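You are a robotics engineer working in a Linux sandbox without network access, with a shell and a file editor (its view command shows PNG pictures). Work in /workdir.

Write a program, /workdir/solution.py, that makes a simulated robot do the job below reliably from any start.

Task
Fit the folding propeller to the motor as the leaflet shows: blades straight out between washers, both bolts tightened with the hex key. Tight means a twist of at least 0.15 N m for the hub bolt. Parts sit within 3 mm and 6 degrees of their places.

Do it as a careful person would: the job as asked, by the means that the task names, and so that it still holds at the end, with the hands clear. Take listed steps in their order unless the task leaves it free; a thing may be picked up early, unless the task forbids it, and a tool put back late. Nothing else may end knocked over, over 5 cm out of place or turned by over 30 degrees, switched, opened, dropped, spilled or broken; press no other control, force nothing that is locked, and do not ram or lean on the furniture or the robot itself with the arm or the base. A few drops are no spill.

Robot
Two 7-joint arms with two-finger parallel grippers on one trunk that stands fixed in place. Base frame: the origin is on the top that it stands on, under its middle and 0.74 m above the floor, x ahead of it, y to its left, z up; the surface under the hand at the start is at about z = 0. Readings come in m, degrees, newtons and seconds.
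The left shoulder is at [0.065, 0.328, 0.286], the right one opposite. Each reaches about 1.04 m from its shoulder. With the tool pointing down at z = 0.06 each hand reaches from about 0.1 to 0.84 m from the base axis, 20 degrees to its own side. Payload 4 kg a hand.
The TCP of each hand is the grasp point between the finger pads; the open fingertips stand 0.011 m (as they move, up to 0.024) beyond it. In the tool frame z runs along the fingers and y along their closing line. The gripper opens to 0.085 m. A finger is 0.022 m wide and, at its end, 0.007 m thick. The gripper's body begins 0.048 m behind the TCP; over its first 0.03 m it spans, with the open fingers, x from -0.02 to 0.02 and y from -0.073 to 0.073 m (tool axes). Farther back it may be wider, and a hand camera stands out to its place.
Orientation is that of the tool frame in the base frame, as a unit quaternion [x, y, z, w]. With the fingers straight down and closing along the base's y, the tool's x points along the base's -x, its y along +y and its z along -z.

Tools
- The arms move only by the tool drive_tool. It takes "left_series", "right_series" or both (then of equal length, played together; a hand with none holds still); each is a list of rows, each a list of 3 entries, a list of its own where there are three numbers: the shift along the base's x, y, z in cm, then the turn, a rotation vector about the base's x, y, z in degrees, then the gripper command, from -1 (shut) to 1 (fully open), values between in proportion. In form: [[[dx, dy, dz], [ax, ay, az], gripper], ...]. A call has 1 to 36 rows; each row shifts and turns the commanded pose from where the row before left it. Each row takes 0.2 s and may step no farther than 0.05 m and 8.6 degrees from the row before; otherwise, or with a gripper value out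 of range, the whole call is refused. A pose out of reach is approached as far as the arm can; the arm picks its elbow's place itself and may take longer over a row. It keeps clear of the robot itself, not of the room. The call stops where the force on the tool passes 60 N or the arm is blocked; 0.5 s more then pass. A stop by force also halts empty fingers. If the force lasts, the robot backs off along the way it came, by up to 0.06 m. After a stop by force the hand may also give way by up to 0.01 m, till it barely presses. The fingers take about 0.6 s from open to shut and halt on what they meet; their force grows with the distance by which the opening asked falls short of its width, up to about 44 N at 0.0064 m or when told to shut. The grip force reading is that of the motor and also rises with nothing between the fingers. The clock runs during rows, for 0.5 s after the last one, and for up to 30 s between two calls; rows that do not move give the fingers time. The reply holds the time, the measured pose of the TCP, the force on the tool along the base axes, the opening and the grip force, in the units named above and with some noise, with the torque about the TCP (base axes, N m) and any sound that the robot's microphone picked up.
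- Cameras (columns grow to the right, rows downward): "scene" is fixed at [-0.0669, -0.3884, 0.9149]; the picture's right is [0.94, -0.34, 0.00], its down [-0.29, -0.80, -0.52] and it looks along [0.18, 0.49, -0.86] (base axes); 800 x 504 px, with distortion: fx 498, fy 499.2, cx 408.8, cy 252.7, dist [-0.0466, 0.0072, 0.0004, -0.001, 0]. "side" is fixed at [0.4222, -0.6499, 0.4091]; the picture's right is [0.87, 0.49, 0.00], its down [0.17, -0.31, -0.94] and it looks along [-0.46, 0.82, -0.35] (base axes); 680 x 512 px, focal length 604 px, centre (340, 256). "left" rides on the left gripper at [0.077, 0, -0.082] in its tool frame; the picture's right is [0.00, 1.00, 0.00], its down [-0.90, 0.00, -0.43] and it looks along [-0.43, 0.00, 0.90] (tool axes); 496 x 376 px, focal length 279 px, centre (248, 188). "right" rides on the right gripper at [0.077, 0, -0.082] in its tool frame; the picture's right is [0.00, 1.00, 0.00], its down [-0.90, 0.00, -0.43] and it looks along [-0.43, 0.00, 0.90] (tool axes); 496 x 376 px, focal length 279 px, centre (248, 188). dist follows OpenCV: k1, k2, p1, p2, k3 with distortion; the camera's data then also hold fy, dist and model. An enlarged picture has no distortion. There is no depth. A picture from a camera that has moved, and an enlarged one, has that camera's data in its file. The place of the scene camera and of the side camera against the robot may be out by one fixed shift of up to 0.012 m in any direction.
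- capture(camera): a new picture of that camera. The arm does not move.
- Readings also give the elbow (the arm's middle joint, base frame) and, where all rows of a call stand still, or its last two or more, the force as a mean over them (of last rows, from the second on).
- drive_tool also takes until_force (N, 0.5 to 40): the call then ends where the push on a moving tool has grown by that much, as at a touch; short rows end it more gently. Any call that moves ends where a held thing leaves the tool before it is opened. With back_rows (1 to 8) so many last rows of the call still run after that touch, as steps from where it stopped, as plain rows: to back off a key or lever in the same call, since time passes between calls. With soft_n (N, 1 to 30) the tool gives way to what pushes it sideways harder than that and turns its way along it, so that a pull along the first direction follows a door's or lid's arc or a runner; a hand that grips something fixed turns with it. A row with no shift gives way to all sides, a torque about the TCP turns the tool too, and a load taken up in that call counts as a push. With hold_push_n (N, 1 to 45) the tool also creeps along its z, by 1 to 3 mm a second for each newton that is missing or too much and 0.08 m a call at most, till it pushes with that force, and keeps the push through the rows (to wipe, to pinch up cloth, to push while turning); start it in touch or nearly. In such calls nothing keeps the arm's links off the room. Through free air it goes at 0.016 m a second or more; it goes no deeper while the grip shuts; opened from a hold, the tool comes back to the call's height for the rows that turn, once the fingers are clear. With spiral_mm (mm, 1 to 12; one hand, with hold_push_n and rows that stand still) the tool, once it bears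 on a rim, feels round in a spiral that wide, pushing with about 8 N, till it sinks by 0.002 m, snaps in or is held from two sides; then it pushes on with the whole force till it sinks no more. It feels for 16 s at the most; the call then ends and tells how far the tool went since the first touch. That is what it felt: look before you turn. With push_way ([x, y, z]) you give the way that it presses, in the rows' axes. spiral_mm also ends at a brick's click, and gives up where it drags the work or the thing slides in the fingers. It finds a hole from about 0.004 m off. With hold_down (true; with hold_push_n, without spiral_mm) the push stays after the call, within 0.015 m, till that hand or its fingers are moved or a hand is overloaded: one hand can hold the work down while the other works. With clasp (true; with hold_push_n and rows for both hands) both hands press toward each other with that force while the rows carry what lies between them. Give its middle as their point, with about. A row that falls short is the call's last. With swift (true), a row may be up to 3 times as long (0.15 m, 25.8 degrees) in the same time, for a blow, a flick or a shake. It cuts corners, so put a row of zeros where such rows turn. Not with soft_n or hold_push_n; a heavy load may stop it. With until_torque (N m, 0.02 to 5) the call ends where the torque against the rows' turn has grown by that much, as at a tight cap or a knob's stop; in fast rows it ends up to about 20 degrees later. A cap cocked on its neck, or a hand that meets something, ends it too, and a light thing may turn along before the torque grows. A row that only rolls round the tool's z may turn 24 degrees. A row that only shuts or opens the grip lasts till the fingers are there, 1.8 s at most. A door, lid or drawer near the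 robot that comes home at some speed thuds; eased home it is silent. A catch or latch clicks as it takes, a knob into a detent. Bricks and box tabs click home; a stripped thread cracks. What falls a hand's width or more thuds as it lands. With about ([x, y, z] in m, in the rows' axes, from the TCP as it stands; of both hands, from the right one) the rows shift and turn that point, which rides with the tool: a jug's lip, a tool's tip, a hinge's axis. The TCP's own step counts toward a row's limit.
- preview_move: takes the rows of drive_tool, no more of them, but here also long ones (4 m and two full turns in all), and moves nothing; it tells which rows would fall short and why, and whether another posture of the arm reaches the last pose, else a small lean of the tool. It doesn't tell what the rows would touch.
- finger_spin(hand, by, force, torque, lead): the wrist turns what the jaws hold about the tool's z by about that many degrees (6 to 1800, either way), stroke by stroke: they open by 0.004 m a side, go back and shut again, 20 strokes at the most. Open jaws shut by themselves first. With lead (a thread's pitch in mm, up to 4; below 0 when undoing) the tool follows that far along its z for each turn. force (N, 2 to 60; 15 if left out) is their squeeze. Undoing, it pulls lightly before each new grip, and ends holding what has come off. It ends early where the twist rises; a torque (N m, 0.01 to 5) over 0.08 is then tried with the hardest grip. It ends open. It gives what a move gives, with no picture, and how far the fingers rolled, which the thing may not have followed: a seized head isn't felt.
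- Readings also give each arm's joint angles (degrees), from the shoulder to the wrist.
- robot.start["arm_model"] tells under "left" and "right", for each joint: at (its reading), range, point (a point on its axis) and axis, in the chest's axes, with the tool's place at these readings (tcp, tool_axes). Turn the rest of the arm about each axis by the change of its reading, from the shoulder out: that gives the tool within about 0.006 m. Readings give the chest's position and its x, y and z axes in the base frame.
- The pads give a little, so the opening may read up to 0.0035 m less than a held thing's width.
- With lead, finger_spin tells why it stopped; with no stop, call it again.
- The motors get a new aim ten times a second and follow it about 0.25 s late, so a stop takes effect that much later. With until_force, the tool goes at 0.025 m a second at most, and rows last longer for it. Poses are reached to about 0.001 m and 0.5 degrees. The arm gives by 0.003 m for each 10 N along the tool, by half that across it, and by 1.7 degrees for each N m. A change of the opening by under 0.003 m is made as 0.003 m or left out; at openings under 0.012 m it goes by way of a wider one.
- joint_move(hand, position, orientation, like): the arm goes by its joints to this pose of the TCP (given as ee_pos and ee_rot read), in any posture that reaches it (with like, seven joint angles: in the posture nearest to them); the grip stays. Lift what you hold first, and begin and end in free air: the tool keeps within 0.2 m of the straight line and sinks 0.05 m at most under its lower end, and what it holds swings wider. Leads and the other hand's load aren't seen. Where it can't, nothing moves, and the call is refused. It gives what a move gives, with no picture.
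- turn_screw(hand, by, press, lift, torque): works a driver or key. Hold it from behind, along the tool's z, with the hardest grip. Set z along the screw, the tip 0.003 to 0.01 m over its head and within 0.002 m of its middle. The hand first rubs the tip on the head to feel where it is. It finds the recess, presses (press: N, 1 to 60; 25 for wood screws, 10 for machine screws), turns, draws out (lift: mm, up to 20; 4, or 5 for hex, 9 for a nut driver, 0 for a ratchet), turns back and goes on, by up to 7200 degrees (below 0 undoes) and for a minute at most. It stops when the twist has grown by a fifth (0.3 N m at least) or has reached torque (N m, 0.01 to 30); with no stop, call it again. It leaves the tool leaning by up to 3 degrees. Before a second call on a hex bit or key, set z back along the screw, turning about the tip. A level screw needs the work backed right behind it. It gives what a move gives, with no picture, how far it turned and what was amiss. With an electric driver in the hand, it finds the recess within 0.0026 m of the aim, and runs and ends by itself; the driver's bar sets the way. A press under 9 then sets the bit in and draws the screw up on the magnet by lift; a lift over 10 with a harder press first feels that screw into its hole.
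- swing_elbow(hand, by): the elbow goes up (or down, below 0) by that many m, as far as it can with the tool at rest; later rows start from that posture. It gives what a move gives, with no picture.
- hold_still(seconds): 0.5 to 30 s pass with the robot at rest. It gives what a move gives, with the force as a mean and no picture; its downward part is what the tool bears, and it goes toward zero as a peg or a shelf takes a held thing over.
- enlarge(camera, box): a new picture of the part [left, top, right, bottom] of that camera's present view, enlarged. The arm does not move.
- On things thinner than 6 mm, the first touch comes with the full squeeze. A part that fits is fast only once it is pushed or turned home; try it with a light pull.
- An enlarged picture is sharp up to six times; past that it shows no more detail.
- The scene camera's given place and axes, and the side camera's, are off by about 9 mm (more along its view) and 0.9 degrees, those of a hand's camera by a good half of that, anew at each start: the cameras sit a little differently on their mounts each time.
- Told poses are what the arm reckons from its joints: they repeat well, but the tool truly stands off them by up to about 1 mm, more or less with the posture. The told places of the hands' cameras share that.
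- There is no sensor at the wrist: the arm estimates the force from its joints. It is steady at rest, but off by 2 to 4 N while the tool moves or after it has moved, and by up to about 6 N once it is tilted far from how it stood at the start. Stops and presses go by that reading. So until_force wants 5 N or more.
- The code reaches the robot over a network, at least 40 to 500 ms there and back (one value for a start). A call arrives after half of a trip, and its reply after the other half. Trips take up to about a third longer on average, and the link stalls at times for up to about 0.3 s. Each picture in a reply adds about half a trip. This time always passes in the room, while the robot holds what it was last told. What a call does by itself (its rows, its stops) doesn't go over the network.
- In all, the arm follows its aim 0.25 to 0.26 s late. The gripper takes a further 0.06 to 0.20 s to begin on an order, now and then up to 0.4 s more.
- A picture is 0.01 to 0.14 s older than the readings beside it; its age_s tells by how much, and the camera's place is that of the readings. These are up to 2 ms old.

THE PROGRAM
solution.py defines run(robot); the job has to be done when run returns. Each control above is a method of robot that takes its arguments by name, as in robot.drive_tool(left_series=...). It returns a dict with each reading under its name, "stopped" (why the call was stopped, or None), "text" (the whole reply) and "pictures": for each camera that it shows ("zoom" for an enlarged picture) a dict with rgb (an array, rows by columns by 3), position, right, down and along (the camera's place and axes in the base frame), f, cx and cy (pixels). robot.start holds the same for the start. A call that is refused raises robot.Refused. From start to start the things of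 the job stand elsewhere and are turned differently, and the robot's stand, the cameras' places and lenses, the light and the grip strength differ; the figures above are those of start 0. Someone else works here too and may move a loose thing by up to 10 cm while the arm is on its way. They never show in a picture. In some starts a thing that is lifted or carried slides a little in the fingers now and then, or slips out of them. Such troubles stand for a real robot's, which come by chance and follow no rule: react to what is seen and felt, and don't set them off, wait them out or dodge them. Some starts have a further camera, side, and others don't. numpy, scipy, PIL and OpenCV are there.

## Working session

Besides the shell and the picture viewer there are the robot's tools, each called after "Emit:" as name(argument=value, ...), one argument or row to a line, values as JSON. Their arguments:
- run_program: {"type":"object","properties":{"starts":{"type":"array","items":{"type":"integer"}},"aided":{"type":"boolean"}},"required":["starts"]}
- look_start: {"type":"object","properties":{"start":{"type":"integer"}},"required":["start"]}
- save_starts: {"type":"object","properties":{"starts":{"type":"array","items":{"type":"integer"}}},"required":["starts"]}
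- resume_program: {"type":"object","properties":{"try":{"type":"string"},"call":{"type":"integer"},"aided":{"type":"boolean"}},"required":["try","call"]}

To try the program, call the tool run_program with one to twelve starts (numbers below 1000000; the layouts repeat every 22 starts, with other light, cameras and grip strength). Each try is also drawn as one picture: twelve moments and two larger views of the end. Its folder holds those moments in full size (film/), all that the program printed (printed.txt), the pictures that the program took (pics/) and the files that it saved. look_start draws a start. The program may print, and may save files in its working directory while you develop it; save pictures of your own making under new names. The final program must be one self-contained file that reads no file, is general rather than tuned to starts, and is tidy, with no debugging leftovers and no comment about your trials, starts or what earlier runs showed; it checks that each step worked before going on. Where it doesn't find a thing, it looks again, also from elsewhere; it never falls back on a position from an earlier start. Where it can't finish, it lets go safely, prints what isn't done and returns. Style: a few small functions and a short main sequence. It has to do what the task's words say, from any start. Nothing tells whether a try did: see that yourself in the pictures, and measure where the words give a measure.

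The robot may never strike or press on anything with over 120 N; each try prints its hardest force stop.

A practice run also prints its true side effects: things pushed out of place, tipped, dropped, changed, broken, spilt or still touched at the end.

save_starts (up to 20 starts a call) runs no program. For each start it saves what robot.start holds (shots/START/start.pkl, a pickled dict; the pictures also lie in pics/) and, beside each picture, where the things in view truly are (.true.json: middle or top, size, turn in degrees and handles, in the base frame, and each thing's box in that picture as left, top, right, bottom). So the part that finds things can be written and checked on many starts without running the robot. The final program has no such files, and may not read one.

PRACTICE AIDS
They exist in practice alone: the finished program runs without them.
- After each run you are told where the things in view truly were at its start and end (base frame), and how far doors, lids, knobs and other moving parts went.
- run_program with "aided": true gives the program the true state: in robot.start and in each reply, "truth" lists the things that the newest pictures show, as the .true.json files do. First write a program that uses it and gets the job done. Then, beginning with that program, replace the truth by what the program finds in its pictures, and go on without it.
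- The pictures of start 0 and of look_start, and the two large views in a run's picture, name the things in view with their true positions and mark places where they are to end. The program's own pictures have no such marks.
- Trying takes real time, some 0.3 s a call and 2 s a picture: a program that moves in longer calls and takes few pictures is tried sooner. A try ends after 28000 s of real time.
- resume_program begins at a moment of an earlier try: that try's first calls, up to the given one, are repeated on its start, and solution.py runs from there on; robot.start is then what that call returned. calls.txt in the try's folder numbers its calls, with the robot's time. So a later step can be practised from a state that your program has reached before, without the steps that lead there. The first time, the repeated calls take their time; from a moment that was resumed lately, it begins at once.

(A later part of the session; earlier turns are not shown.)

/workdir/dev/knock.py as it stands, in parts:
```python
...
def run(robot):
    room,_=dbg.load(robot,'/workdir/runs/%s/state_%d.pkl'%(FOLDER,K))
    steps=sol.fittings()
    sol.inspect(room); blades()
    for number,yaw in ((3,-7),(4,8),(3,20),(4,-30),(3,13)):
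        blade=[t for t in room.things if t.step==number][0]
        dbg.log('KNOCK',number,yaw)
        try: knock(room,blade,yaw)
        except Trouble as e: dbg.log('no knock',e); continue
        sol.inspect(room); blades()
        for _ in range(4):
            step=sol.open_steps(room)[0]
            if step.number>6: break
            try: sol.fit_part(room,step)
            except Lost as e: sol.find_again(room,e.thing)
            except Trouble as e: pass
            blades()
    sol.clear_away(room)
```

```bash
cd /workdir; grep -v "   F \[" runs/063_start18/trace.txt | cut -c1-200 | head -90
```

```text
[184]  inspect
[187]    #1 look_down_on washer q0.99 n178 [ 0.   0.1  0.2  0.   0.  -0.2] TRUE-seen [-0.1 -0.3 -0.3] yaw -26.0 tilt 0.0
[189]    #2 look_down_on washer q1.00 n178 [-0.4 -0.   0.1  0.   0.  -0.3] TRUE-seen [ 0.3 -0.2 -0.3] yaw -71.8 tilt 1.0
[191]    #3 look_down_on blade q0.92 n228 [ 0.   1.3 -0.   0.  -0.   0. ] TRUE-seen [-0.3 -0.9  0.2] yaw 0.5 tilt 0.0
[202]    #4 look_down_on blade q0.92 n231 [ 0.2 -1.  -0.1 -0.   0.  -0.3] TRUE-seen [0.3 0.8 0.3] yaw 0.1 tilt 1.0
[202]  inspected [1, 2, 3, 4, 5, 6, 10]
[202] TRUTH [([0.145, 0.386, 0.061], 90.0, 1), ([0.144, 0.114, 0.061], -90.0, 0), ([0.145, 0.223, 0.066], -71.0, 0), ([0.145, 0.277, 0.066], 108.0, 1)]
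[202] KNOCK 3 -7
[202]  swing left askew 0.0 tilt 35
[215] knock gap 32.800000000000004 left
[222]  inspect
[226]    #5 look_down_on washer q1.00 n178 [-0.   0.2  0.2  0.   0.  -0.5] TRUE-seen [-0.1 -0.5 -0.5] yaw -25.5 tilt 0.0
[228]    #6 look_down_on washer q0.91 n180 [-0.1  0.2  0.2  0.   0.  -0.3] TRUE-seen [ 0.3 -0.4 -0.5] yaw -78.5 tilt 3.0
[230]    #7 look_down_on blade q0.92 n225 [-0.1 -0.1 -0.1  0.  -0.  -0.1] TRUE-seen [-0.  -0.9  0.3] yaw 0.5 tilt 0.0
[241]    #8 look_down_on blade q0.26 n253 [ 4.3  0.6  0.   0.   0.  -0.2] TRUE-seen [8.7 0.2 4.3] yaw -6.7 tilt 3.0
[244]    #9 look_down_on blade q0.34 n209 [ 3.3  3.8 -0.   0.   0.   1.1] TRUE-seen [12.  -3.   4.3] yaw -7.9 tilt 3.0
[253]    #10 look_down_on blade q0.15 n239 [ 4.1 -2.8  0.   0.  -0.  -0.1] TRUE-seen [9.  3.6 4.3] yaw -6.8 tilt 3.0
[254]    #11 swung q0.90 n599 [ 0.5  0.8  0.1  0.9 -2.6 -6.5] TRUE-seen [0.9 0.8 2.2] yaw -0.4 tilt 3.0
[254]  inspected [1, 2, 4, 5, 6, 10]
[254] TRUTH [([0.158, 0.386, 0.065], 83.0, 3), ([0.144, 0.114, 0.061], -90.0, 0), ([0.145, 0.223, 0.066], -71.0, 0), ([0.145, 0.277, 0.066], 101.0, 3)]
[254] STEP 0 fit a blade 3 t 600 cpu 5
[254]  swing left askew -6.7 tilt 34
[277]    #12 look_down_on blade q0.92 n230 [-0.3 -1.2 -0.1 -0.   0.  -0.2] TRUE-seen [0.2 0.7 0.3] yaw 0.0 tilt 1.0
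[277]  straightened [-0.3 -1.2 -0.1 -0.   0.  -0.2]
[277] TRUTH [([0.145, 0.386, 0.061], 90.0, 1), ([0.144, 0.114, 0.061], -90.0, 0), ([0.145, 0.223, 0.066], -71.0, 0), ([0.145, 0.277, 0.066], 107.0, 1)]
[277] KNOCK 4 8
[277]  swing left askew 0.0 tilt 25
[287] knock gap 41.2 left
[294]  inspect
[300]    #13 look_down_on washer q0.99 n179 [ 0.  -0.8  0.2 -0.  -0.  -0.3] TRUE-seen [-0.1  0.3 -0.6] yaw -17.2 tilt 1.0
[302]    #14 look_down_on washer q1.00 n179 [ 0.  -0.2  0.2 -0.   0.  -0.1] TRUE-seen [ 0.3 -0.2 -0.6] yaw -72.4 tilt 1.0
[304]    #15 look_down_on blade q0.17 n249 [ 3.2  2.6 -0.   0.   0.  -0.2] TRUE-seen [12.1 -3.5  3.3] yaw 7.7 tilt 1.0
[307]    #16 look_down_on blade q0.22 n257 [-4.2  1.8  0.  -0.  -0.  -0. ] TRUE-seen [19.3 -2.7  3.3] yaw 7.6 tilt 1.0
[310]    #17 look_down_on blade q0.24 n191 [ 3.8 -2.2 -0.   0.   0.  -0. ] TRUE-seen [11.1  1.4  3.3] yaw 7.5 tilt 1.0
[311]    #18 swung q0.95 n574 [ 0.2 -0.4  0.6 -0.9 -1.3  8. ] TRUE-seen [-0.3 -1.5  0.8] yaw -0.5 tilt 1.0
[320]    #19 look_down_on blade q0.92 n230 [-0.2 -1.6 -0.1 -0.   0.   0.2] TRUE-seen [0.7 2.2 0.4] yaw -0.1 tilt 1.0
[320]  inspected [1, 2, 3, 5, 6, 10]
[320] TRUTH [([0.145, 0.386, 0.061], 90.0, 1), ([0.159, 0.114, 0.064], -83.0, 1), ([0.145, 0.223, 0.066], -63.0, 1), ([0.145, 0.277, 0.066], 107.0, 1)]
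[320] STEP 1 fit a blade 4 t 769 cpu 9
[320]  swing right askew 7.3 tilt 24
[336]    #20 look_down_on blade q0.91 n226 [-0.1  1.5 -0.   0.  -0.   0.2] TRUE-seen [ 0.2 -1.4  0.3] yaw -0.4 tilt 0.0
[336]  straightened [-0.1  1.5 -0.   0.  -0.   0.2]
[336] TRUTH [([0.145, 0.386, 0.061], 90.0, 1), ([0.146, 0.114, 0.061], -90.0, 0), ([0.145, 0.223, 0.066], -70.0, 0), ([0.145, 0.277, 0.066], 107.0, 1)]
[336] KNOCK 3 20
[336]  swing left askew 0.0 tilt 35
[347] knock gap 33.2 left
[354]  inspect
[358]    #21 look_down_on washer q1.00 n178 [-0.5  0.7  0.2  0.  -0.  -0.2] TRUE-seen [ 0.3 -0.3 -0.8] yaw -23.9 tilt 0.0
[360]    #22 look_down_on washer q0.97 n180 [ 0.8  0.2  0.2  0.   0.  -0.1] TRUE-seen [ 0.4 -0.4  1.2] yaw -54.3 tilt 8.0
[362]    #23 look_down_on blade q0.90 n229 [-0.   0.2 -0.   0.  -0.   0.1] TRUE-seen [ 0.1 -1.5  0.3] yaw -0.4 tilt 0.0
[373]    #24 look_down_on blade q0.18 n231 [ 1.1  1.3  0.   0.   0.  -0.4] TRUE-seen [-33.2  -3.1   2.4] yaw 17.2 tilt 10.0
[376]    #25 look_down_on blade q0.10 n186 [-1.6  2.7  0.   0.   0.   0.2] TRUE-seen [-29.4  -4.5   2.4] yaw 16.7 tilt 10.0
[385]    #26 look_down_on blade q0.13 n235 [-1.1  1.2  0.   0.  -0.   0.5] TRUE-seen [-29.4  -2.9   2.4] yaw 16.4 tilt 10.0
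[386]    #27 swung q0.81 n443 [-1.   0.4  0.2  0.6  1.2 16.5] TRUE-seen [0.6 2.5 0.8] yaw 0.4 tilt 10.0
[386]  inspected [1, 2, 4, 5, 6, 10]
[386] TRUTH [([0.113, 0.382, 0.063], 107.0, 10), ([0.146, 0.114, 0.061], -90.0, 0), ([0.145, 0.223, 0.066], -70.0, 0), ([0.146, 0.277, 0.069], 125.0, 10)]
[386] STEP 2 fit a blade 3 t 920 cpu 13
[386]  swing left askew 16.4 tilt 34
[410]    #28 look_down_on blade q0.20 n253 [ 0.   2.6  0.   0.   0.  -0.1] TRUE-seen [-32.   -7.1   2.2] yaw 17.0 tilt 10.0
[413]    #29 look_down_on blade q0.16 n210 [-3.1 -2.5 -0.  -0.  -0.  -0.5] TRUE-seen [-29.6  -2.    2.2] yaw 17.3 tilt 10.0
[423]    #30 look_down_on blade q0.17 n242 [-2.  -0.1 -0.   0.  -0.   0.3] TRUE-seen [-29.3  -4.4   3.2] yaw 16.6 tilt 10.0
[424]    #31 swung q0.77 n454 [-1.5  0.1  0.4 -0.8  1.1 17. ] TRUE-seen [1.5 0.2 4.1] yaw -0.1 tilt 10.0
[424]  straightened [-1.5  0.1  0.4 -0.8  1.1 17. ]
[424] TRUTH [([0.113, 0.382, 0.064], 107.0, 10), ([0.146, 0.114, 0.061], -90.0, 0), ([0.145, 0.223, 0.066], -70.0, 0), ([0.146, 0.277, 0.069], 125.0, 10)]
[424] STEP 3 fit a blade 3 t 1016 cpu 15
[424]  swing left askew 17.0 tilt 36
[448]    #32 look_down_on blade q0.17 n229 [ 0.8 -1.8  0.   0.  -0.  -0.4] TRUE-seen [-33.4  -2.7   3.2] yaw 17.2 tilt 10.0
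[451]    #33 look_down_on blade q0.14 n211 [-1.5 -3.4  0.   0.   0.  -0.2] TRUE-seen [-30.6  -1.1   3.2] yaw 17.0 tilt 10.0
[460]    #34 look_down_on blade q0.15 n238 [-1.9 -0.8  0.   0.  -0.   0.4] TRUE-seen [-29.2  -3.7   3.2] yaw 16.5 tilt 10.0
[461]    #35 swung q0.83 n446 [-1.5 -0.5  0.5 -0.1  0.8 16.6] TRUE-seen [0.9 0.6 2.7] yaw 0.2 tilt 10.0
[461]  straightened [-1.5 -0.5  0.5 -0.1  0.8 16.6]
[461] TRUTH [([0.113, 0.382, 0.064], 107.0, 10), ([0.146, 0.114, 0.061], -90.0, 0), ([0.145, 0.223, 0.066], -70.0, 0), ([0.146, 0.277, 0.069], 125.0, 10)]
[461] STEP 4 fit a blade 3 t 1110 cpu 16
[461]  swing left askew 16.6 tilt 35
[484]    #36 look_down_on blade q0.22 n250 [ 3.4  1.   0.   0.  -0.  -0.2] TRUE-seen [-35.6  -5.5   3.2] yaw 17.1 tilt 10.0
[487]    #37 look_down_on blade q0.15 n220 [-1.7 -5.1  0.   0.  -0.  -0. ] TRUE-seen [-30.1   0.6   3.2] yaw 16.8 tilt 10.0
[498]    #38 look_down_on blade q0.17 n242 [-2.1 -0.1  0.   0.  -0.   0.3] TRUE-seen [-29.1  -4.4   3.2] yaw 16.6 tilt 10.0
[499]    #39 swung q0.78 n447 [-1.8 -0.1  0.6 -0.2  0.4 16.7] TRUE-seen [1.4 0.3 2.9] yaw 0.2 tilt 10.0
[499]  straightened [-1.8 -0.1  0.6 -0.2  0.4 16.7]
[499] TRUTH [([0.113, 0.382, 0.064], 107.0, 10), ([0.146, 0.114, 0.061], -90.0, 0), ([0.145, 0.223, 0.066], -70.0, 0), ([0.146, 0.277, 0.069], 125.0, 10)]
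[499] STEP 5 fit a blade 3 t 1206 cpu 19
[499]  swing left askew 16.7 tilt 35
[522]    #40 look_down_on blade q0.21 n258 [ 0.8  4.  -0.  -0.   0.  -0.5] TRUE-seen [-33.4  -8.5   3.2] yaw 17.3 tilt 10.0
[525]    #41 look_down_on blade q0.20 n220 [ 3.3 -2.  -0.  -0.   0.   0.1] TRUE-seen [-34.9  -2.5   3.2] yaw 16.8 tilt 10.0
[535]    #42 look_down_on blade q0.13 n239 [-2.1 -1.5  0.   0.  -0.   0.1] TRUE-seen [-29.4  -3.    3.2] yaw 16.7 tilt 10.0
[536]    #43 swung q0.77 n443 [-1.6 -0.2  0.5 -0.1  0.4 16.6] TRUE-seen [1.  0.4 2.6] yaw 0.2 tilt 10.0
[536]  straightened [-1.6 -0.2  0.5 -0.1  0.4 16.6]
[536] TRUTH [([0.113, 0.382, 0.064], 107.0, 10), ([0.146, 0.114, 0.061], -90.0, 0), ([0.145, 0.223, 0.066], -70.0, 0), ([0.146, 0.277, 0.069], 125.0, 10)]
[536] KNOCK 4 -30
[536]  swing left askew -0.0 tilt 25
```

```bash
cd /workdir; grep -v "   F \[" runs/063_start18/trace.txt | cut -c1-170 | sed -n '91,125p'
```

```text
[541] knock gap 41.2 left
[548]  inspect
[554]    #44 look_down_on washer q0.98 n179 [ 0.2 -0.5  0.1 -0.   0.  -0.1] TRUE-seen [ 0.1 -0.9 -1. ] yaw -54.8 tilt 2.0
[556]    #45 look_down_on washer q0.94 n180 [ 0.2  0.4  0.2 -0.  -0.   0.2] TRUE-seen [ 0.2 -0.9  2. ] yaw -54.5 tilt 10.0
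[558]    #46 look_down_on blade q0.20 n249 [ 2.8  1.9  0.  -0.   0.   0.3] TRUE-seen [-59.2  11.5  -3.7] yaw -30.7 tilt 2.0
[561]    #47 look_down_on blade q0.12 n258 [ 4.2 -0.  -0.   0.   0.   0.2] TRUE-seen [-60.5  13.5  -3.7] yaw -30.6 tilt 2.0
[564]    #48 look_down_on blade q0.16 n194 [ 2.  -6.  -0.   0.   0.   0.1] TRUE-seen [-58.2  19.4  -3.7] yaw -30.5 tilt 2.0
[565]    #49 swung q0.92 n411 [  0.6  -0.6   0.1   2.2  -2.  -30.9] TRUE-seen [-0.1 -0.9  1.1] yaw 0.4 tilt 2.0
[565]  inspected [1, 2, 5, 6, 10]
[565] TRUTH [([0.113, 0.382, 0.064], 107.0, 10), ([0.09, 0.129, 0.057], -120.0, 2), ([0.145, 0.222, 0.066], -101.0, 2), ([0.146, 0.277, 0.069], 125.0, 10)]
[565] STEP 6 fit a blade 3 t 1365 cpu 23
[565]  swing left askew 16.6 tilt 35
[586]    #50 look_down_on blade q0.20 n250 [-2.3 -0.3 -0.  -0.  -0.   0.2] TRUE-seen [-29.1  -4.2   3.2] yaw 16.7 tilt 10.0
[589]    #51 look_down_on blade q0.15 n217 [ 3.1 -2.5  0.   0.   0.   0.5] TRUE-seen [-33.9  -2.    3.2] yaw 16.3 tilt 10.0
[600]    #52 look_down_on blade q0.15 n239 [-1.5 -1.5 -0.  -0.   0.  -0.1] TRUE-seen [-30.4  -3.    3.2] yaw 16.9 tilt 10.0
[601]    #53 swung q0.77 n446 [-1.7 -0.1  0.6 -0.2 -1.3 16.8] TRUE-seen [1.6 0.3 3.4] yaw 0.1 tilt 10.0
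[601]  straightened [-1.7 -0.1  0.6 -0.2 -1.3 16.8]
[601] TRUTH [([0.113, 0.382, 0.064], 107.0, 10), ([0.089, 0.129, 0.057], -121.0, 2), ([0.145, 0.222, 0.066], -101.0, 2), ([0.146, 0.277, 0.069], 126.0, 10)]
[601] STEP 7 fit a blade 3 t 1446 cpu 25
[601]  swing left askew 16.8 tilt 35
[624]    #54 look_down_on blade q0.19 n246 [ 3.3  0.5  0.   0.  -0.  -0.2] TRUE-seen [-35.4  -5.    3.2] yaw 17.0 tilt 10.0
[627]    #55 look_down_on blade q0.10 n193 [-1.6 -0.5  0.   0.   0.   0. ] TRUE-seen [-30.2  -4.    3.2] yaw 16.8 tilt 10.0
[637]    #56 look_down_on blade q0.17 n241 [-2.5 -1.1  0.   0.  -0.   0.3] TRUE-seen [-28.8  -3.4   3.2] yaw 16.6 tilt 10.0
[638]    #57 swung q0.78 n449 [-1.8 -0.3  0.5 -0.4  1.4 16.9] TRUE-seen [1.5 0.5 3.2] yaw -0.0 tilt 10.0
[638]  straightened [-1.8 -0.3  0.5 -0.4  1.4 16.9]
[638] TRUTH [([0.113, 0.382, 0.064], 107.0, 10), ([0.089, 0.129, 0.057], -121.0, 2), ([0.145, 0.222, 0.066], -101.0, 2), ([0.146, 0.278, 0.069], 126.0, 10)]
[638] STEP 8 fit a blade 3 t 1541 cpu 27
[638]  swing left askew 16.9 tilt 35
[662]    #58 look_down_on blade q0.20 n254 [ 0.8  3.4 -0.  -0.   0.  -0.5] TRUE-seen [-33.6  -7.9   3.2] yaw 17.4 tilt 10.0
[665]    #59 look_down_on blade q0.13 n204 [ 1.2  1.7  0.  -0.   0.  -0.4] TRUE-seen [-33.8  -6.2   3.2] yaw 17.3 tilt 10.0
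[676]    #60 look_down_on blade q0.17 n228 [ 1.3 -1.2 -0.  -0.   0.  -0.1] TRUE-seen [-33.2  -3.3   3.2] yaw 16.9 tilt 10.0
[677]    #61 swung q0.77 n448 [-1.7 -0.1  0.5 -0.6  0.1 16.9] TRUE-seen [1.7 0.3 3.7] yaw -0.1 tilt 10.0
[677]  straightened [-1.7 -0.1  0.5 -0.6  0.1 16.9]
[677] TRUTH [([0.113, 0.382, 0.064], 107.0, 10), ([0.089, 0.129, 0.057], -121.0, 2), ([0.145, 0.222, 0.066], -101.0, 2), ([0.146, 0.278, 0.069], 126.0, 10)]
[677] STEP 9 fit a blade 3 t 1639 cpu 28
```

```bash
cd /workdir/dev; sed -i 's/((3,-7),(4,8),(3,20),(4,-30),(3,13))/((4,-30),(3,-14),(4,45))/; s/    sol.inspect(room); blades()\n    for number/    for number/' knock.py; cp knock.py ../solution.py
```

```text
(no output)
```

Emit:
resume_program(
  try="060_start18",
  call=184,
  aided=true,
)

```text
start 18: the program ran to its end; ended at 994 s after 227 calls; force stops 0; side effects: none; picture: runs/064_start18/film.png
truly, at the start (base frame, m): propeller blade middle [0.204, 0.003, 0.007], turned -146.0 degrees; nylon washer middle [0.245, 0.575, 0.016], turned 90.0 degrees; nylon washer middle [0.198, 0.575, 0.016], turned 90.0 degrees; propeller blade middle [0.073, -0.189, 0.007], turned 167.0 degrees; nylon washer middle [0.245, 0.625, 0.016], turned 90.0 degrees; nylon washer middle [0.198, 0.625, 0.016], turned 90.0 degrees; clamp plate middle [0.263, 0.457, 0.004], turned -57.0 degrees; hub bolt middle [0.155, 0.575, 0.015], turned 90.0 degrees; hub bolt middle [0.155, 0.625, 0.015], turned 90.0 degrees; t-handle hex key middle [0.095, 0.6, 0.066], turned 90.0 degrees
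truly, at the end (base frame, m): propeller blade middle [0.145, 0.386, 0.061], turned 90.0 degrees; propeller blade middle [0.146, 0.114, 0.061], turned -90.0 degrees; nylon washer middle [0.145, 0.223, 0.066], turned -70.0 degrees; nylon washer middle [0.145, 0.277, 0.066], turned 108.0 degrees; clamp plate middle [0.263, 0.457, 0.004], turned -57.0 degrees; hub bolt middle [0.155, 0.575, 0.015], turned 90.0 degrees; hub bolt middle [0.155, 0.625, 0.015], turned 90.0 degrees
```

```bash
cd /workdir; grep -E "KNOCK|swung|straightened|!!|STOPPED|TRUTH|no knock" runs/064_start18/trace.txt | cut -c1-150 | head -40
```

```text
[202] TRUTH [([0.145, 0.386, 0.061], 90.0, 1), ([0.144, 0.114, 0.061], -90.0, 0), ([0.145, 0.223, 0.066], -71.0, 0), ([0.145, 0.277, 0.066], 108.0, 1)
[202] KNOCK 4 -30
[237]    #10 swung q0.93 n410 [  0.5  -0.5  -0.    1.8  -2.9 -30.8] TRUE-seen [-0.7 -1.4  1. ] yaw 0.2 tilt 2.0
[247] TRUTH [([0.145, 0.386, 0.061], 90.0, 1), ([0.088, 0.129, 0.057], -121.0, 2), ([0.145, 0.223, 0.066], -101.0, 2), ([0.145, 0.277, 0.066], 108.0, 
[267]  straightened [ 0.2  1.1 -0.   0.  -0.  -0.1]
[267] TRUTH [([0.145, 0.386, 0.061], 90.0, 1), ([0.145, 0.114, 0.061], -90.0, 0), ([0.145, 0.223, 0.066], -70.0, 0), ([0.145, 0.277, 0.066], 108.0, 1)
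[267] KNOCK 3 -14
[317]    #19 swung q0.88 n611 [  0.4   0.3   0.4  -5.9   1.5 -20. ] TRUE-seen [1.  0.4 1.5] yaw 0.1 tilt 6.0
[317] TRUTH [([0.183, 0.379, 0.051], 70.0, 6), ([0.145, 0.114, 0.061], -90.0, 0), ([0.145, 0.223, 0.066], -70.0, 0), ([0.146, 0.277, 0.067], 89.0, 6)]
[342]  straightened [-0.3 -1.6 -0.1 -0.   0.  -0.2]
[342] TRUTH [([0.145, 0.386, 0.061], 90.0, 0), ([0.145, 0.114, 0.061], -90.0, 0), ([0.145, 0.223, 0.066], -70.0, 0), ([0.145, 0.277, 0.066], 108.0, 0)
[342] KNOCK 4 45
[376]    #26 swung q0.85 n488 [-1.2 -0.  -0.2  7.7  2.1 44.5] TRUE-seen [ 0.8 -0.8  2.3] yaw 0.3 tilt 8.0
[387] TRUTH [([0.145, 0.386, 0.061], 90.0, 0), ([0.222, 0.146, 0.048], -45.0, 8), ([0.145, 0.223, 0.068], -25.0, 8), ([0.145, 0.277, 0.066], 108.0, 0)
[407]  straightened [ 0.3  1.6 -0.   0.  -0.   0. ]
[407] TRUTH [([0.145, 0.386, 0.061], 90.0, 0), ([0.146, 0.114, 0.061], -90.0, 0), ([0.145, 0.223, 0.066], -70.0, 0), ([0.145, 0.277, 0.066], 108.0, 0)
```

```bash
cd /workdir; cp dev/full.py solution.py; cat dev/full.py dev/sk.sh
```

```text
import sys,os; os.environ['OMP_NUM_THREADS']='1'; sys.path.insert(0,'/workdir/dev')
import sol,dbg,time; dbg.hook()
def run(robot):
    r=dbg.Counting(robot); sol.run(r); print('calls',r.n,'time',r.t,'cpu %.0f'%time.process_time())
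#!/bin/bash
# skim of a run
for r in "$@"; do for d in /workdir/runs/$r; do echo "== $d"; python3 - "$d" <<'P'
import sys,re
out=[];n=0
for l in open(sys.argv[1]+'/trace.txt'):
    l=l.strip()
    if 'STEP' in l: m=re.search(r'STEP (\d+) .* (\d+) t ',l); out.append('S%s:%s'%(m[1],m[2]))
    elif 'REFUSED' in l: out.append('R')
    elif 'tight ' in l: out.append(l.split('] ')[1].strip())
    elif any(w in l for w in ('!!','DROP','found ','drag','out of reach')) or 'STOPPED' in l and 'left the tool' not in l: out.append('\n   '+re.sub(r'\s+',' ',l)[:130]+'\n')
print(re.sub(r'\n\s*\n','\n',' '.join(out)))
P
tail -n 2 $d/printed.txt | cut -c1-250; done; done
```

Emit:
run_program(
  starts=[13,15,16,17,19,4],
  aided=true,
)

```text
start 13: the program ran to its end; ended at 622 s after 304 calls; force stops 0; side effects: none; picture: runs/065_start13/film.png
truly, at the start (base frame, m): propeller blade middle [0.19, -0.524, 0.007], turned 154.0 degrees; nylon washer middle [0.245, 0.075, 0.016], turned 90.0 degrees; nylon washer middle [0.198, 0.075, 0.016], turned 90.0 degrees; propeller blade middle [0.212, -0.679, 0.007], turned -160.0 degrees; nylon washer middle [0.245, 0.125, 0.016], turned 90.0 degrees; nylon washer middle [0.198, 0.125, 0.016], turned 90.0 degrees; clamp plate middle [0.265, -0.094, 0.004], turned -36.0 degrees; hub bolt middle [0.134, 0.076, 0.012], turned 143.0 degrees; hub bolt middle [0.138, 0.115, 0.012], turned 156.0 degrees
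truly, at the end (base frame, m): propeller blade middle [0.19, -0.524, 0.007], turned 154.0 degrees; nylon washer middle [0.245, 0.075, 0.016], turned 90.0 degrees; nylon washer middle [0.132, -0.126, -0.013], turned -16.0 degrees; propeller blade middle [0.212, -0.679, 0.007], turned -160.0 degrees; nylon washer middle [0.245, 0.125, 0.016], turned 90.0 degrees; nylon washer middle [0.198, 0.125, 0.016], turned 90.0 degrees; clamp plate middle [0.265, -0.094, 0.004], turned -36.0 degrees; hub bolt middle [0.134, 0.076, 0.012], turned 143.0 degrees; hub bolt middle [0.138, 0.115, 0.012], turned 156.0 degrees
Stopped: a washer is nowhere to be seen. Not done: fit a washer, fit a washer, fit a blade, fit a blade, fit a washer, fit a washer, fit a clamp plate, fit a bolt, fit a bolt, tighten a bolt, tighten a bolt.
calls 304 time 621.8 cpu 179

start 15: the program ran to its end; ended at 1170 s after 524 calls; force stops 0; side effects: none; picture: runs/065_start15/film.png
truly, at the start (base frame, m): propeller blade middle [0.114, 0.56, 0.007], turned -4.0 degrees; nylon washer middle [0.055, -0.075, 0.016], turned -90.0 degrees; nylon washer middle [0.102, -0.075, 0.016], turned -86.0 degrees; propeller blade middle [0.126, 0.738, 0.007], turned 112.0 degrees; nylon washer middle [0.055, -0.125, 0.016], turned -90.0 degrees; nylon washer middle [0.102, -0.125, 0.016], turned -90.0 degrees; clamp plate middle [0.077, -0.203, 0.004], turned -171.0 degrees; hub bolt middle [0.145, -0.075, 0.015], turned -90.0 degrees; hub bolt middle [0.145, -0.125, 0.015], turned -90.0 degrees; t-handle hex key middle [0.205, -0.1, 0.066], turned -90.0 degrees; leaflet middle [0.381, 0.258, 0.133], turned -111.0 degrees; washer carton middle [0.545, 0.755, 0.035], turned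 -86.0 degrees; tape measure middle [0.52, -0.27, 0.033], turned -107.0 degrees
truly, at the end (base frame, m): propeller blade middle [0.151, 0.387, 0.061], turned 92.0 degrees; nylon washer middle [0.155, 0.223, 0.053], turned -105.0 degrees; nylon washer middle [0.155, 0.277, 0.053], turned -55.0 degrees; propeller blade middle [0.155, 0.113, 0.061], turned -90.0 degrees; nylon washer middle [0.155, 0.224, 0.065], turned 102.0 degrees; nylon washer middle [0.155, 0.277, 0.065], turned 118.0 degrees; clamp plate middle [0.154, 0.25, 0.07], turned 90.0 degrees; hub bolt middle [0.155, 0.223, 0.072], turned 4.0 degrees; hub bolt middle [0.155, 0.277, 0.072], turned 20.0 degrees
calls 524 time 1170.1 cpu 49

start 16: the program ran to its end; ended at 2927 s after 1205 calls; force stops 0; side effects: none; picture: runs/065_start16/film.png
truly, at the start (base frame, m): propeller blade middle [0.204, 0.012, 0.007], turned -158.0 degrees; nylon washer middle [0.245, 0.575, 0.016], turned 90.0 degrees; nylon washer middle [0.198, 0.575, 0.016], turned 90.0 degrees; propeller blade middle [0.085, -0.175, 0.007], turned -152.0 degrees; nylon washer middle [0.245, 0.625, 0.016], turned 90.0 degrees; nylon washer middle [0.198, 0.625, 0.016], turned 90.0 degrees; clamp plate middle [0.162, 0.514, 0.004], turned 164.0 degrees; hub bolt middle [0.155, 0.575, 0.015], turned 90.0 degrees; hub bolt middle [0.155, 0.625, 0.015], turned 90.0 degrees; t-handle hex key middle [0.095, 0.6, 0.066], turned 90.0 degrees; tape measure middle [-0.22, 0.77, 0.033], turned 73.0 degrees
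truly, at the end (base frame, m): propeller blade middle [0.142, 0.114, 0.061], turned -91.0 degrees; nylon washer middle [0.146, 0.277, 0.053], turned -35.0 degrees; nylon washer middle [0.145, 0.223, 0.053], turned -16.0 degrees; propeller blade middle [0.16, 0.385, 0.064], turned 82.0 degrees; nylon washer middle [0.145, 0.277, 0.066], turned 67.0 degrees; nylon washer middle [0.145, 0.224, 0.065], turned -70.0 degrees; clamp plate middle [0.145, 0.25, 0.071], turned 90.0 degrees; hub bolt middle [0.145, 0.223, 0.072], turned -25.0 degrees; hub bolt middle [0.145, 0.277, 0.073], turned -109.0 degrees
Trying again: the washer has moved.
Trying again: the washer has moved.
Trying again: the washer has moved.
Trying again: the washer has moved.
Stopped: it does not work to fit a blade. Not done: fit a blade, tighten a bolt, tighten a bolt.
calls 1205 time 2927.2 cpu 113

start 17: the program ran to its end; ended at 721 s after 380 calls; force stops 0; side effects: none; picture: runs/065_start17/film.png
truly, at the start (base frame, m): propeller blade middle [0.076, 0.54, 0.007], turned -19.0 degrees; nylon washer middle [0.055, -0.075, 0.016], turned -90.0 degrees; nylon washer middle [0.102, -0.075, 0.016], turned -90.0 degrees; propeller blade middle [0.119, 0.742, 0.007], turned 127.0 degrees; nylon washer middle [0.055, -0.125, 0.016], turned -90.0 degrees; nylon washer middle [0.102, -0.125, 0.016], turned -90.0 degrees; clamp plate middle [0.208, 0.027, 0.004], turned -138.0 degrees; hub bolt middle [0.145, -0.075, 0.015], turned -90.0 degrees; hub bolt middle [0.145, -0.125, 0.015], turned -90.0 degrees; t-handle hex key middle [0.205, -0.1, 0.066], turned -90.0 degrees; washer carton middle [0.545, 0.755, 0.035], turned -86.0 degrees; leaflet middle [0.374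, 0.343, 0.133], turned -74.0 degrees
truly, at the end (base frame, m): propeller blade middle [0.158, 0.113, 0.061], turned -88.0 degrees; nylon washer middle [0.155, 0.277, 0.053], turned -76.0 degrees; nylon washer middle [0.155, 0.223, 0.053], turned -103.0 degrees; propeller blade middle [0.155, 0.386, 0.061], turned 90.0 degrees; nylon washer middle [0.153, 0.245, 0.066], turned -145.0 degrees; nylon washer middle [0.155, 0.223, 0.066], turned 99.0 degrees; clamp plate middle [0.208, 0.027, 0.004], turned -138.0 degrees; hub bolt middle [0.145, -0.075, 0.015], turned -90.0 degrees; hub bolt middle [0.145, -0.125, 0.015], turned -90.0 degrees
Stopped: a washer is nowhere to be seen. Not done: fit a washer, fit a clamp plate, fit a bolt, fit a bolt, tighten a bolt, tighten a bolt.
calls 380 time 720.6 cpu 173

start 19: the program ran to its end; ended at 896 s after 408 calls; force stops 0; side effects: none; picture: runs/065_start19/film.png
truly, at the start (base frame, m): propeller blade middle [0.158, -0.124, 0.007], turned -4.0 degrees; nylon washer middle [0.295, 0.525, 0.016], turned 90.0 degrees; nylon washer middle [0.248, 0.525, 0.016], turned 90.0 degrees; propeller blade middle [0.128, -0.219, 0.007], turned -173.0 degrees; nylon washer middle [0.295, 0.575, 0.016], turned 90.0 degrees; nylon washer middle [0.248, 0.575, 0.016], turned 90.0 degrees; clamp plate middle [0.322, 0.248, 0.004], turned 113.0 degrees; hub bolt middle [0.205, 0.525, 0.015], turned 90.0 degrees; hub bolt middle [0.205, 0.575, 0.015], turned 90.0 degrees; t-handle hex key middle [0.145, 0.55, 0.066], turned 90.0 degrees
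truly, at the end (base frame, m): propeller blade middle [0.195, 0.064, 0.061], turned -90.0 degrees; nylon washer middle [0.195, 0.227, 0.053], turned 30.0 degrees; nylon washer middle [0.195, 0.173, 0.053], turned -15.0 degrees; propeller blade middle [0.195, 0.337, 0.061], turned 90.0 degrees; nylon washer middle [0.195, 0.227, 0.065], turned 62.0 degrees; nylon washer middle [0.195, 0.173, 0.065], turned 13.0 degrees; clamp plate middle [0.195, 0.2, 0.07], turned 90.0 degrees; hub bolt middle [0.195, 0.173, 0.072], turned -62.0 degrees; hub bolt middle [0.195, 0.227, 0.072], turned -43.0 degrees; t-handle hex key middle [0.145, 0.55, 0.066], turned 90.0 degrees
calls 408 time 895.8 cpu 26

start 4: the program ran to its end; ended at 1039 s after 484 calls; force stops 0; side effects: none; picture: runs/065_start4/film.png
truly, at the start (base frame, m): propeller blade middle [0.238, 0.077, 0.007], turned 0.0 degrees; nylon washer middle [0.055, -0.575, 0.016], turned -90.0 degrees; nylon washer middle [0.103, -0.575, 0.016], turned -88.0 degrees; propeller blade middle [0.177, 0.234, 0.007], turned 1.0 degrees; nylon washer middle [0.055, -0.625, 0.016], turned -90.0 degrees; nylon washer middle [0.102, -0.625, 0.016], turned -90.0 degrees; clamp plate middle [0.065, -0.225, 0.004], turned 126.0 degrees; hub bolt middle [0.145, -0.575, 0.015], turned -90.0 degrees; hub bolt middle [0.145, -0.625, 0.015], turned -90.0 degrees; t-handle hex key middle [0.205, -0.6, 0.066], turned -90.0 degrees; leaflet middle [0.364, -0.221, 0.133], turned -78.0 degrees
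truly, at the end (base frame, m): propeller blade middle [0.154, -0.386, 0.061], turned -90.0 degrees; nylon washer middle [0.156, -0.223, 0.053], turned 60.0 degrees; nylon washer middle [0.155, -0.277, 0.053], turned 29.0 degrees; propeller blade middle [0.154, -0.114, 0.061], turned 90.0 degrees; nylon washer middle [0.156, -0.223, 0.065], turned 73.0 degrees; nylon washer middle [0.156, -0.277, 0.065], turned 30.0 degrees; clamp plate middle [0.156, -0.25, 0.07], turned 90.0 degrees; hub bolt middle [0.155, -0.223, 0.072], turned 5.0 degrees; hub bolt middle [0.155, -0.277, 0.072], turned -16.0 degrees; t-handle hex key middle [0.206, -0.601, 0.066], turned -90.0 degrees
calls 484 time 1039.0 cpu 46
```

```bash
cd /workdir; dev/sk.sh '065_start13' '065_start17' '065_start16' '065_start15' '065_start19' '065_start4' | cut -c1-200
```

```text
== /workdir/runs/065_start13
S0:1 
   [56] !! in travel : a washer is lost
   [61] found [ 137. -116. 9.] slant 0 TRUE-seen [ 0.7 -1.1 -0.2] yaw 21.0 tilt 180.0
 S1:1 
   [70] !! in pick : a washer is lost
   [77] found [ 130. -118. 9.] slant 0
 S2:1 
   [90] !! in travel : a washer is lost
   [300] !! in search : a washer is nowhere to be seen

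Stopped: a washer is nowhere to be seen. Not done: fit a washer, fit a washer, fit a blade, fit a blade, fit a washer, fit a washer, fit a clamp plate, fit a bolt, fit a bolt, tighten a bolt, tighten 
calls 304 time 621.8 cpu 179
== /workdir/runs/065_start17
S0:1 S1:2 S2:3 S3:4 S4:5 S5:6 
   [179] !! in set_down : a washer is lost
   [376] !! in search : a washer is nowhere to be seen

Stopped: a washer is nowhere to be seen. Not done: fit a washer, fit a clamp plate, fit a bolt, fit a bolt, tighten a bolt, tighten a bolt.
calls 380 time 720.6 cpu 173
== /workdir/runs/065_start16
S0:1 
   [62] !! in set_down : a washer is lost
   [70] found [146. 222. 77.] slant 20 TRUE-seen [ -0.5 0.5 -23.8] yaw 75.0 tilt 0.0
 S1:1 
   [80] !! in pick : the washer has moved
 S2:1 
   [83] !! in pick : the washer has moved
 S3:1 
   [91] !! in pick : a washer is lost
   [96] found [145. 222. 77.] slant 20 TRUE-seen [ 0.4 0.8 -23.8] yaw 75.2 tilt 0.0
 S4:1 
   [100] !! in pick : the washer has moved
 S5:1 
   [104] !! in pick : the washer has moved
 S6:1 
   [104] drag washer right [145. 223. 73.] [-23. -55. 0.] tilt 0
   [114] !! in fit_part : a washer is lost
   [120] found [145. 222. 53.] slant 0 TRUE-seen [-0.4 0.6 -0.2] yaw -15.0 tilt 0.0
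 S7:1 S8:2 S9:3 S10:4 S11:5 S12:6 S13:7 S14:8 S15:9 S16:10 tight True tight True S17:4 S18:4 S19:4 S20:4 S21:4 S22:4 S23:4 S24:4 S25:4 S26:4 S27:4 S28:4 S29:4 S30:4 S31:4 S32:4 S33:4 S34:4 S35:4 S36:4
Stopped: it does not work to fit a blade. Not done: fit a blade, tighten a bolt, tighten a bolt.
calls 1205 time 2927.2 cpu 113
== /workdir/runs/065_start15
S0:1 S1:2 S2:3 S3:4 S4:5 S5:6 S6:7 S7:8 S8:9 S9:10 tight True tight True
calls 524 time 1170.1 cpu 49
== /workdir/runs/065_start19
S0:1 S1:2 S2:3 S3:4 S4:5 S5:6 S6:7 S7:8 S8:9 S9:10 tight True tight True
calls 408 time 895.8 cpu 26
== /workdir/runs/065_start4
S0:1 S1:2 S2:3 S3:4 S4:5 S5:6 S6:7 S7:8 S8:9 S9:10 tight True tight True
calls 484 time 1039.0 cpu 46
```

```bash
cd /workdir; sed -n 1,60p runs/065_start13/trace.txt | cut -c1-170 | head -48; echo; grep -n "STEP 5" -A22 runs/065_start17/trace.txt | cut -c1-170
```

```text
[6]    #1 calibrate fingers q1.00 n122 [ 5.9 -0.  -9.4 -0.6 -0.3  0.4] 
[10]    #2 calibrate fingers q1.00 n107 [  7.9  13.3 -18.1   0.3  -0.6   0.1] 
[35] things [('motor', 147, -249, 21), ('tray', 169, 101, 6), ('hex k', 95, 101, 100), ('blade', 205, -530, 6), ('blade', 228, -673, 6), ('clamp', 265, -93, 4), ('leafl',
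[37]    #3 survey_tray tray q0.99 n205 [ 0.9  0.1 -0.1 -0.   0.  -0.2] 
[37]    #4 small_things washer q1.00 n98 [ 0.  0.  0.  0. -0. -0.] TRUE-seen [-0.4 -0.9 -0.1] yaw -89.8 tilt 0.0
[37]    #5 small_things washer q1.00 n98 [ 0.   0.   0.  -0.  -0.   0.1] TRUE-seen [-0.2 -0.9 -0.1] yaw -89.9 tilt 0.0
[37]    #6 small_things washer q1.00 n98 [-0.   0.   0.   0.  -0.  -0.4] TRUE-seen [-0.4 -0.8 -0.1] yaw -89.4 tilt 0.0
[37]    #7 small_things washer q1.00 n98 [ 0.   0.   0.  -0.  -0.  -0.4] TRUE-seen [-0.3 -0.7 -0.1] yaw -89.4 tilt 0.0
[37]    #8 small_things bolt q0.99 n73 [ 1.  -1.  -0.   0.   0.  -0.1] TRUE-seen [-18.4 -10.   -2.8] yaw -23.7 tilt 90.0
[37]    #9 small_things bolt q0.93 n73 [ 1.1  1.  -0.  -0.   0.  -0.1] TRUE-seen [-22.3  -1.   -2.8] yaw -36.7 tilt 90.0
[37]    #10 stray bolt 0.54 f480 [ 73. 152.  11.] slant 90 head -95 TRUE-seen [ 66.2 -26.8   0.7] yaw 64.9 tilt 90.0
[37]    #11 stray bolt 0.71 f480 [128. 119.   9.] slant 58 head -17 TRUE-seen [ 1.6 -1.2 -2.5] yaw -51.6 tilt 90.0
[37]    #12 stray bolt 0.56 f480 [72. 51. 11.] slant 90 head 90 TRUE-seen [62.  15.1  0.6] yaw 65.7 tilt 90.0
[37]    #13 stray bolt 0.97 f480 [125.  83.  11.] slant 90 head -35 TRUE-seen [ 0.5 -1.1  1.1] yaw 87.3 tilt 90.0
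[37]    #14 stray bolt 0.53 f480 [271. 131.   8.] slant 74 head 109 TRUE-seen [-130.   -25.     1.4] yaw 46.9 tilt 90.0
[38]    #15 stray bolt 0.67 f1355 [125.  84.  11.] slant 90 head -37 TRUE-seen [ 0.7 -1.6  0.7] yaw 2.3 tilt 90.0
[39]    #16 stray bolt 0.93 f1326 [129. 120.  11.] slant 90 head -24 TRUE-seen [-0.1 -1.   0.6] yaw -1.8 tilt 90.0
[39] things [('motor', 147, -249, 21), ('tray', 170, 100, 6), ('hex k', 95, 101, 100), ('blade', 205, -530, 6), ('blade', 228, -673, 6), ('clamp', 265, -93, 4), ('leafl',
[39] STEP 0 fit a washer 1 t 97 cpu 9
[39]  pick washer l m-0.8 t25 yaw-45 at [198.  76.  15.] w 30 42.0
[49]    #17 look_again washer q0.99 n139 [-0.8 -0.1  0.3 -0.  -0.  -0. ] TRUE-seen [ 0.5 -0.8 -0.4] yaw -89.9 tilt 0.0
[52]    feel False short -0.4 F [1. 0. 3.] 
[54]    gap 30.1
[54]  set l m-1.7 t25 yaw-15 at [ 146. -276.   55.]
[56] STOPPED joint_move stopped (left hand): the held thing left the tool; the commanded pose is now the measured one
[56] TEXT heard: thud
[56] !! in travel : a washer is lost
[56] search washer [ 199. -159.  101.]
[60]    #18 stray washer 0.60 f326 [ 150. -215.   58.] slant 23 head -119 TRUE-seen [-11.3  98.5 -50.4] yaw -38.8 tilt 180.0
[60]    #19 stray washer 0.94 f326 [ 137. -116.    8.] slant 0 head 63 TRUE-seen [ 0.7 -1.2 -0.2] yaw 21.0 tilt 180.0
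[61]    #20 stray washer 0.87 f1360 [ 137. -116.    8.] slant 0 head -37 TRUE-seen [ 0.7 -1.1 -0.2] yaw 21.0 tilt 180.0
[61] found [ 137. -116.    9.] slant 0 TRUE-seen [ 0.7 -1.1 -0.2] yaw 21.0 tilt 180.0
[61]  inspect
[61]  inspected [10]
[61] STEP 1 fit a washer 1 t 143 cpu 11
[61]  pick washer l m-6.0 t25 yaw-60 at [ 137. -116.    8.] w 30 37
[64]    #21 look_again washer q0.96 n187 [ 0.4 -0.5  0.  -0.  -0.  -0. ] TRUE-seen [ 0.3 -0.7 -0.3] yaw 21.0 tilt 180.0
[67]    feel True short 4.9 F [-0.  0.  3.] 
[70] STOPPED drive_tool stopped in row 3 (left hand): the held thing left the tool; the commanded pose is now the measured one
[70] !! in pick : a washer is lost
[70] search washer [ 137. -115.   27.]
[76]    #22 stray washer 0.66 f446 [ 144. -213.   58.] slant 21 head -89 
[76]    #23 stray washer 0.97 f446 [ 130. -118.    8.] slant 0 head -145 
[77]    #24 stray washer 0.88 f1368 [ 130. -118.    8.] slant 0 head -147 
[77] found [ 130. -118.    9.] slant 0 
[77]  inspect
[77]  inspected [10]
[77] STEP 2 fit a washer 1 t 168 cpu 14

64:[161] STEP 5 fit a washer 6 t 322 cpu 23
65-[161]  pick washer r m-1.5 t25 yaw60 at [  55. -125.   15.] w 30 42.0
66-[165]    #30 look_again washer q1.00 n137 [-0.2 -0.   0.2  0.  -0.  -0. ] TRUE-seen [-0.1  0.3 -0.3] yaw -89.9 tilt 0.0
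67-[168]    feel False short 0.0 F [-0. -2.  0.] 
68-[170]    gap 28.1
69-[170]  set r m-0.9 t25 yaw-90 at [155. 277.  67.]
70-[174]    aside 20
71-[175] STOPPED drive_tool stopped in row 5 (right hand): the held thing left the tool; the commanded pose is now the measured one
72-[179]    #31 look_again washer q0.25 n150 [ 1.   0.9  0.  -0.   0.  -0. ] TRUE-seen [ -0.7  -0.7 -12.8] yaw 14.0 tilt 0.0
73-[179] !! in set_down : a washer is lost
74-[179] search washer [155. 277.  66.]
75-[184]    #32 stray washer 0.51 f382 [151. 249.  65.] slant 60 head -59 TRUE-seen [ 1.7 -3.4  0.6] yaw -81.8 tilt 90.0
76-[185]    #33 stray washer 0.26 f1103 [157. 243.  65.] slant 59 head -61 TRUE-seen [-4.3  3.1 -0.1] yaw -86.9 tilt 90.0
77-[188]    #34 stray washer 0.54 f490 [148. 249.  66.] slant 54 head -29 TRUE-seen [ 4.2 -3.2 -0.3] yaw 67.2 tilt 90.0
78-[189]    #35 stray washer 0.30 f1091 [147. 247.  65.] slant 61 head -61 TRUE-seen [ 5.2 -0.9  0.4] yaw -87.8 tilt 90.0
79-[191]    #36 stray washer 0.56 f490 [151. 250.  65.] slant 59 head -59 TRUE-seen [ 1.4 -3.8  0.3] yaw -82.3 tilt 90.0
80-[192]    #37 stray washer 0.26 f1103 [157. 243.  65.] slant 59 head -61 TRUE-seen [-4.3  3.2  0.1] yaw -87.8 tilt 90.0
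81-[212]    #38 stray washer 0.55 f522 [162. 257.  65.] slant 59 head 149 TRUE-seen [ -8.1 -12.8   0.1] yaw 62.8 tilt 90.0
82-[213]    #39 stray washer 0.34 f1190 [156. 248.  57.] slant 23 head -48 TRUE-seen [-3.7 -3.   7.5] yaw -82.9 tilt 90.0
83-[221]    #40 stray washer 0.53 f417 [147. 253.  72.] slant 53 head 18 TRUE-seen [ 5.  -8.2 -6.7] yaw 62.9 tilt 90.0
84-[222]    #41 stray washer 0.41 f1161 [145. 254.  65.] slant 60 head 0 TRUE-seen [ 7.1 -9.5  0.2] yaw 36.5 tilt 90.0
85-[223]    #42 small_things washer q0.22 n98 [-0.8  0.1  0.  -0.   0.  -0.1] TRUE-seen [ 53.2 298.1  37. ] yaw 77.1 tilt 0.0
86-[223]    #43 small_things washer q0.28 n79 [-0.3 -0.  -0.  -0.  -0.  -0.2] TRUE-seen [ 99.7 298.2  37. ] yaw 77.3 tilt 0.0
```

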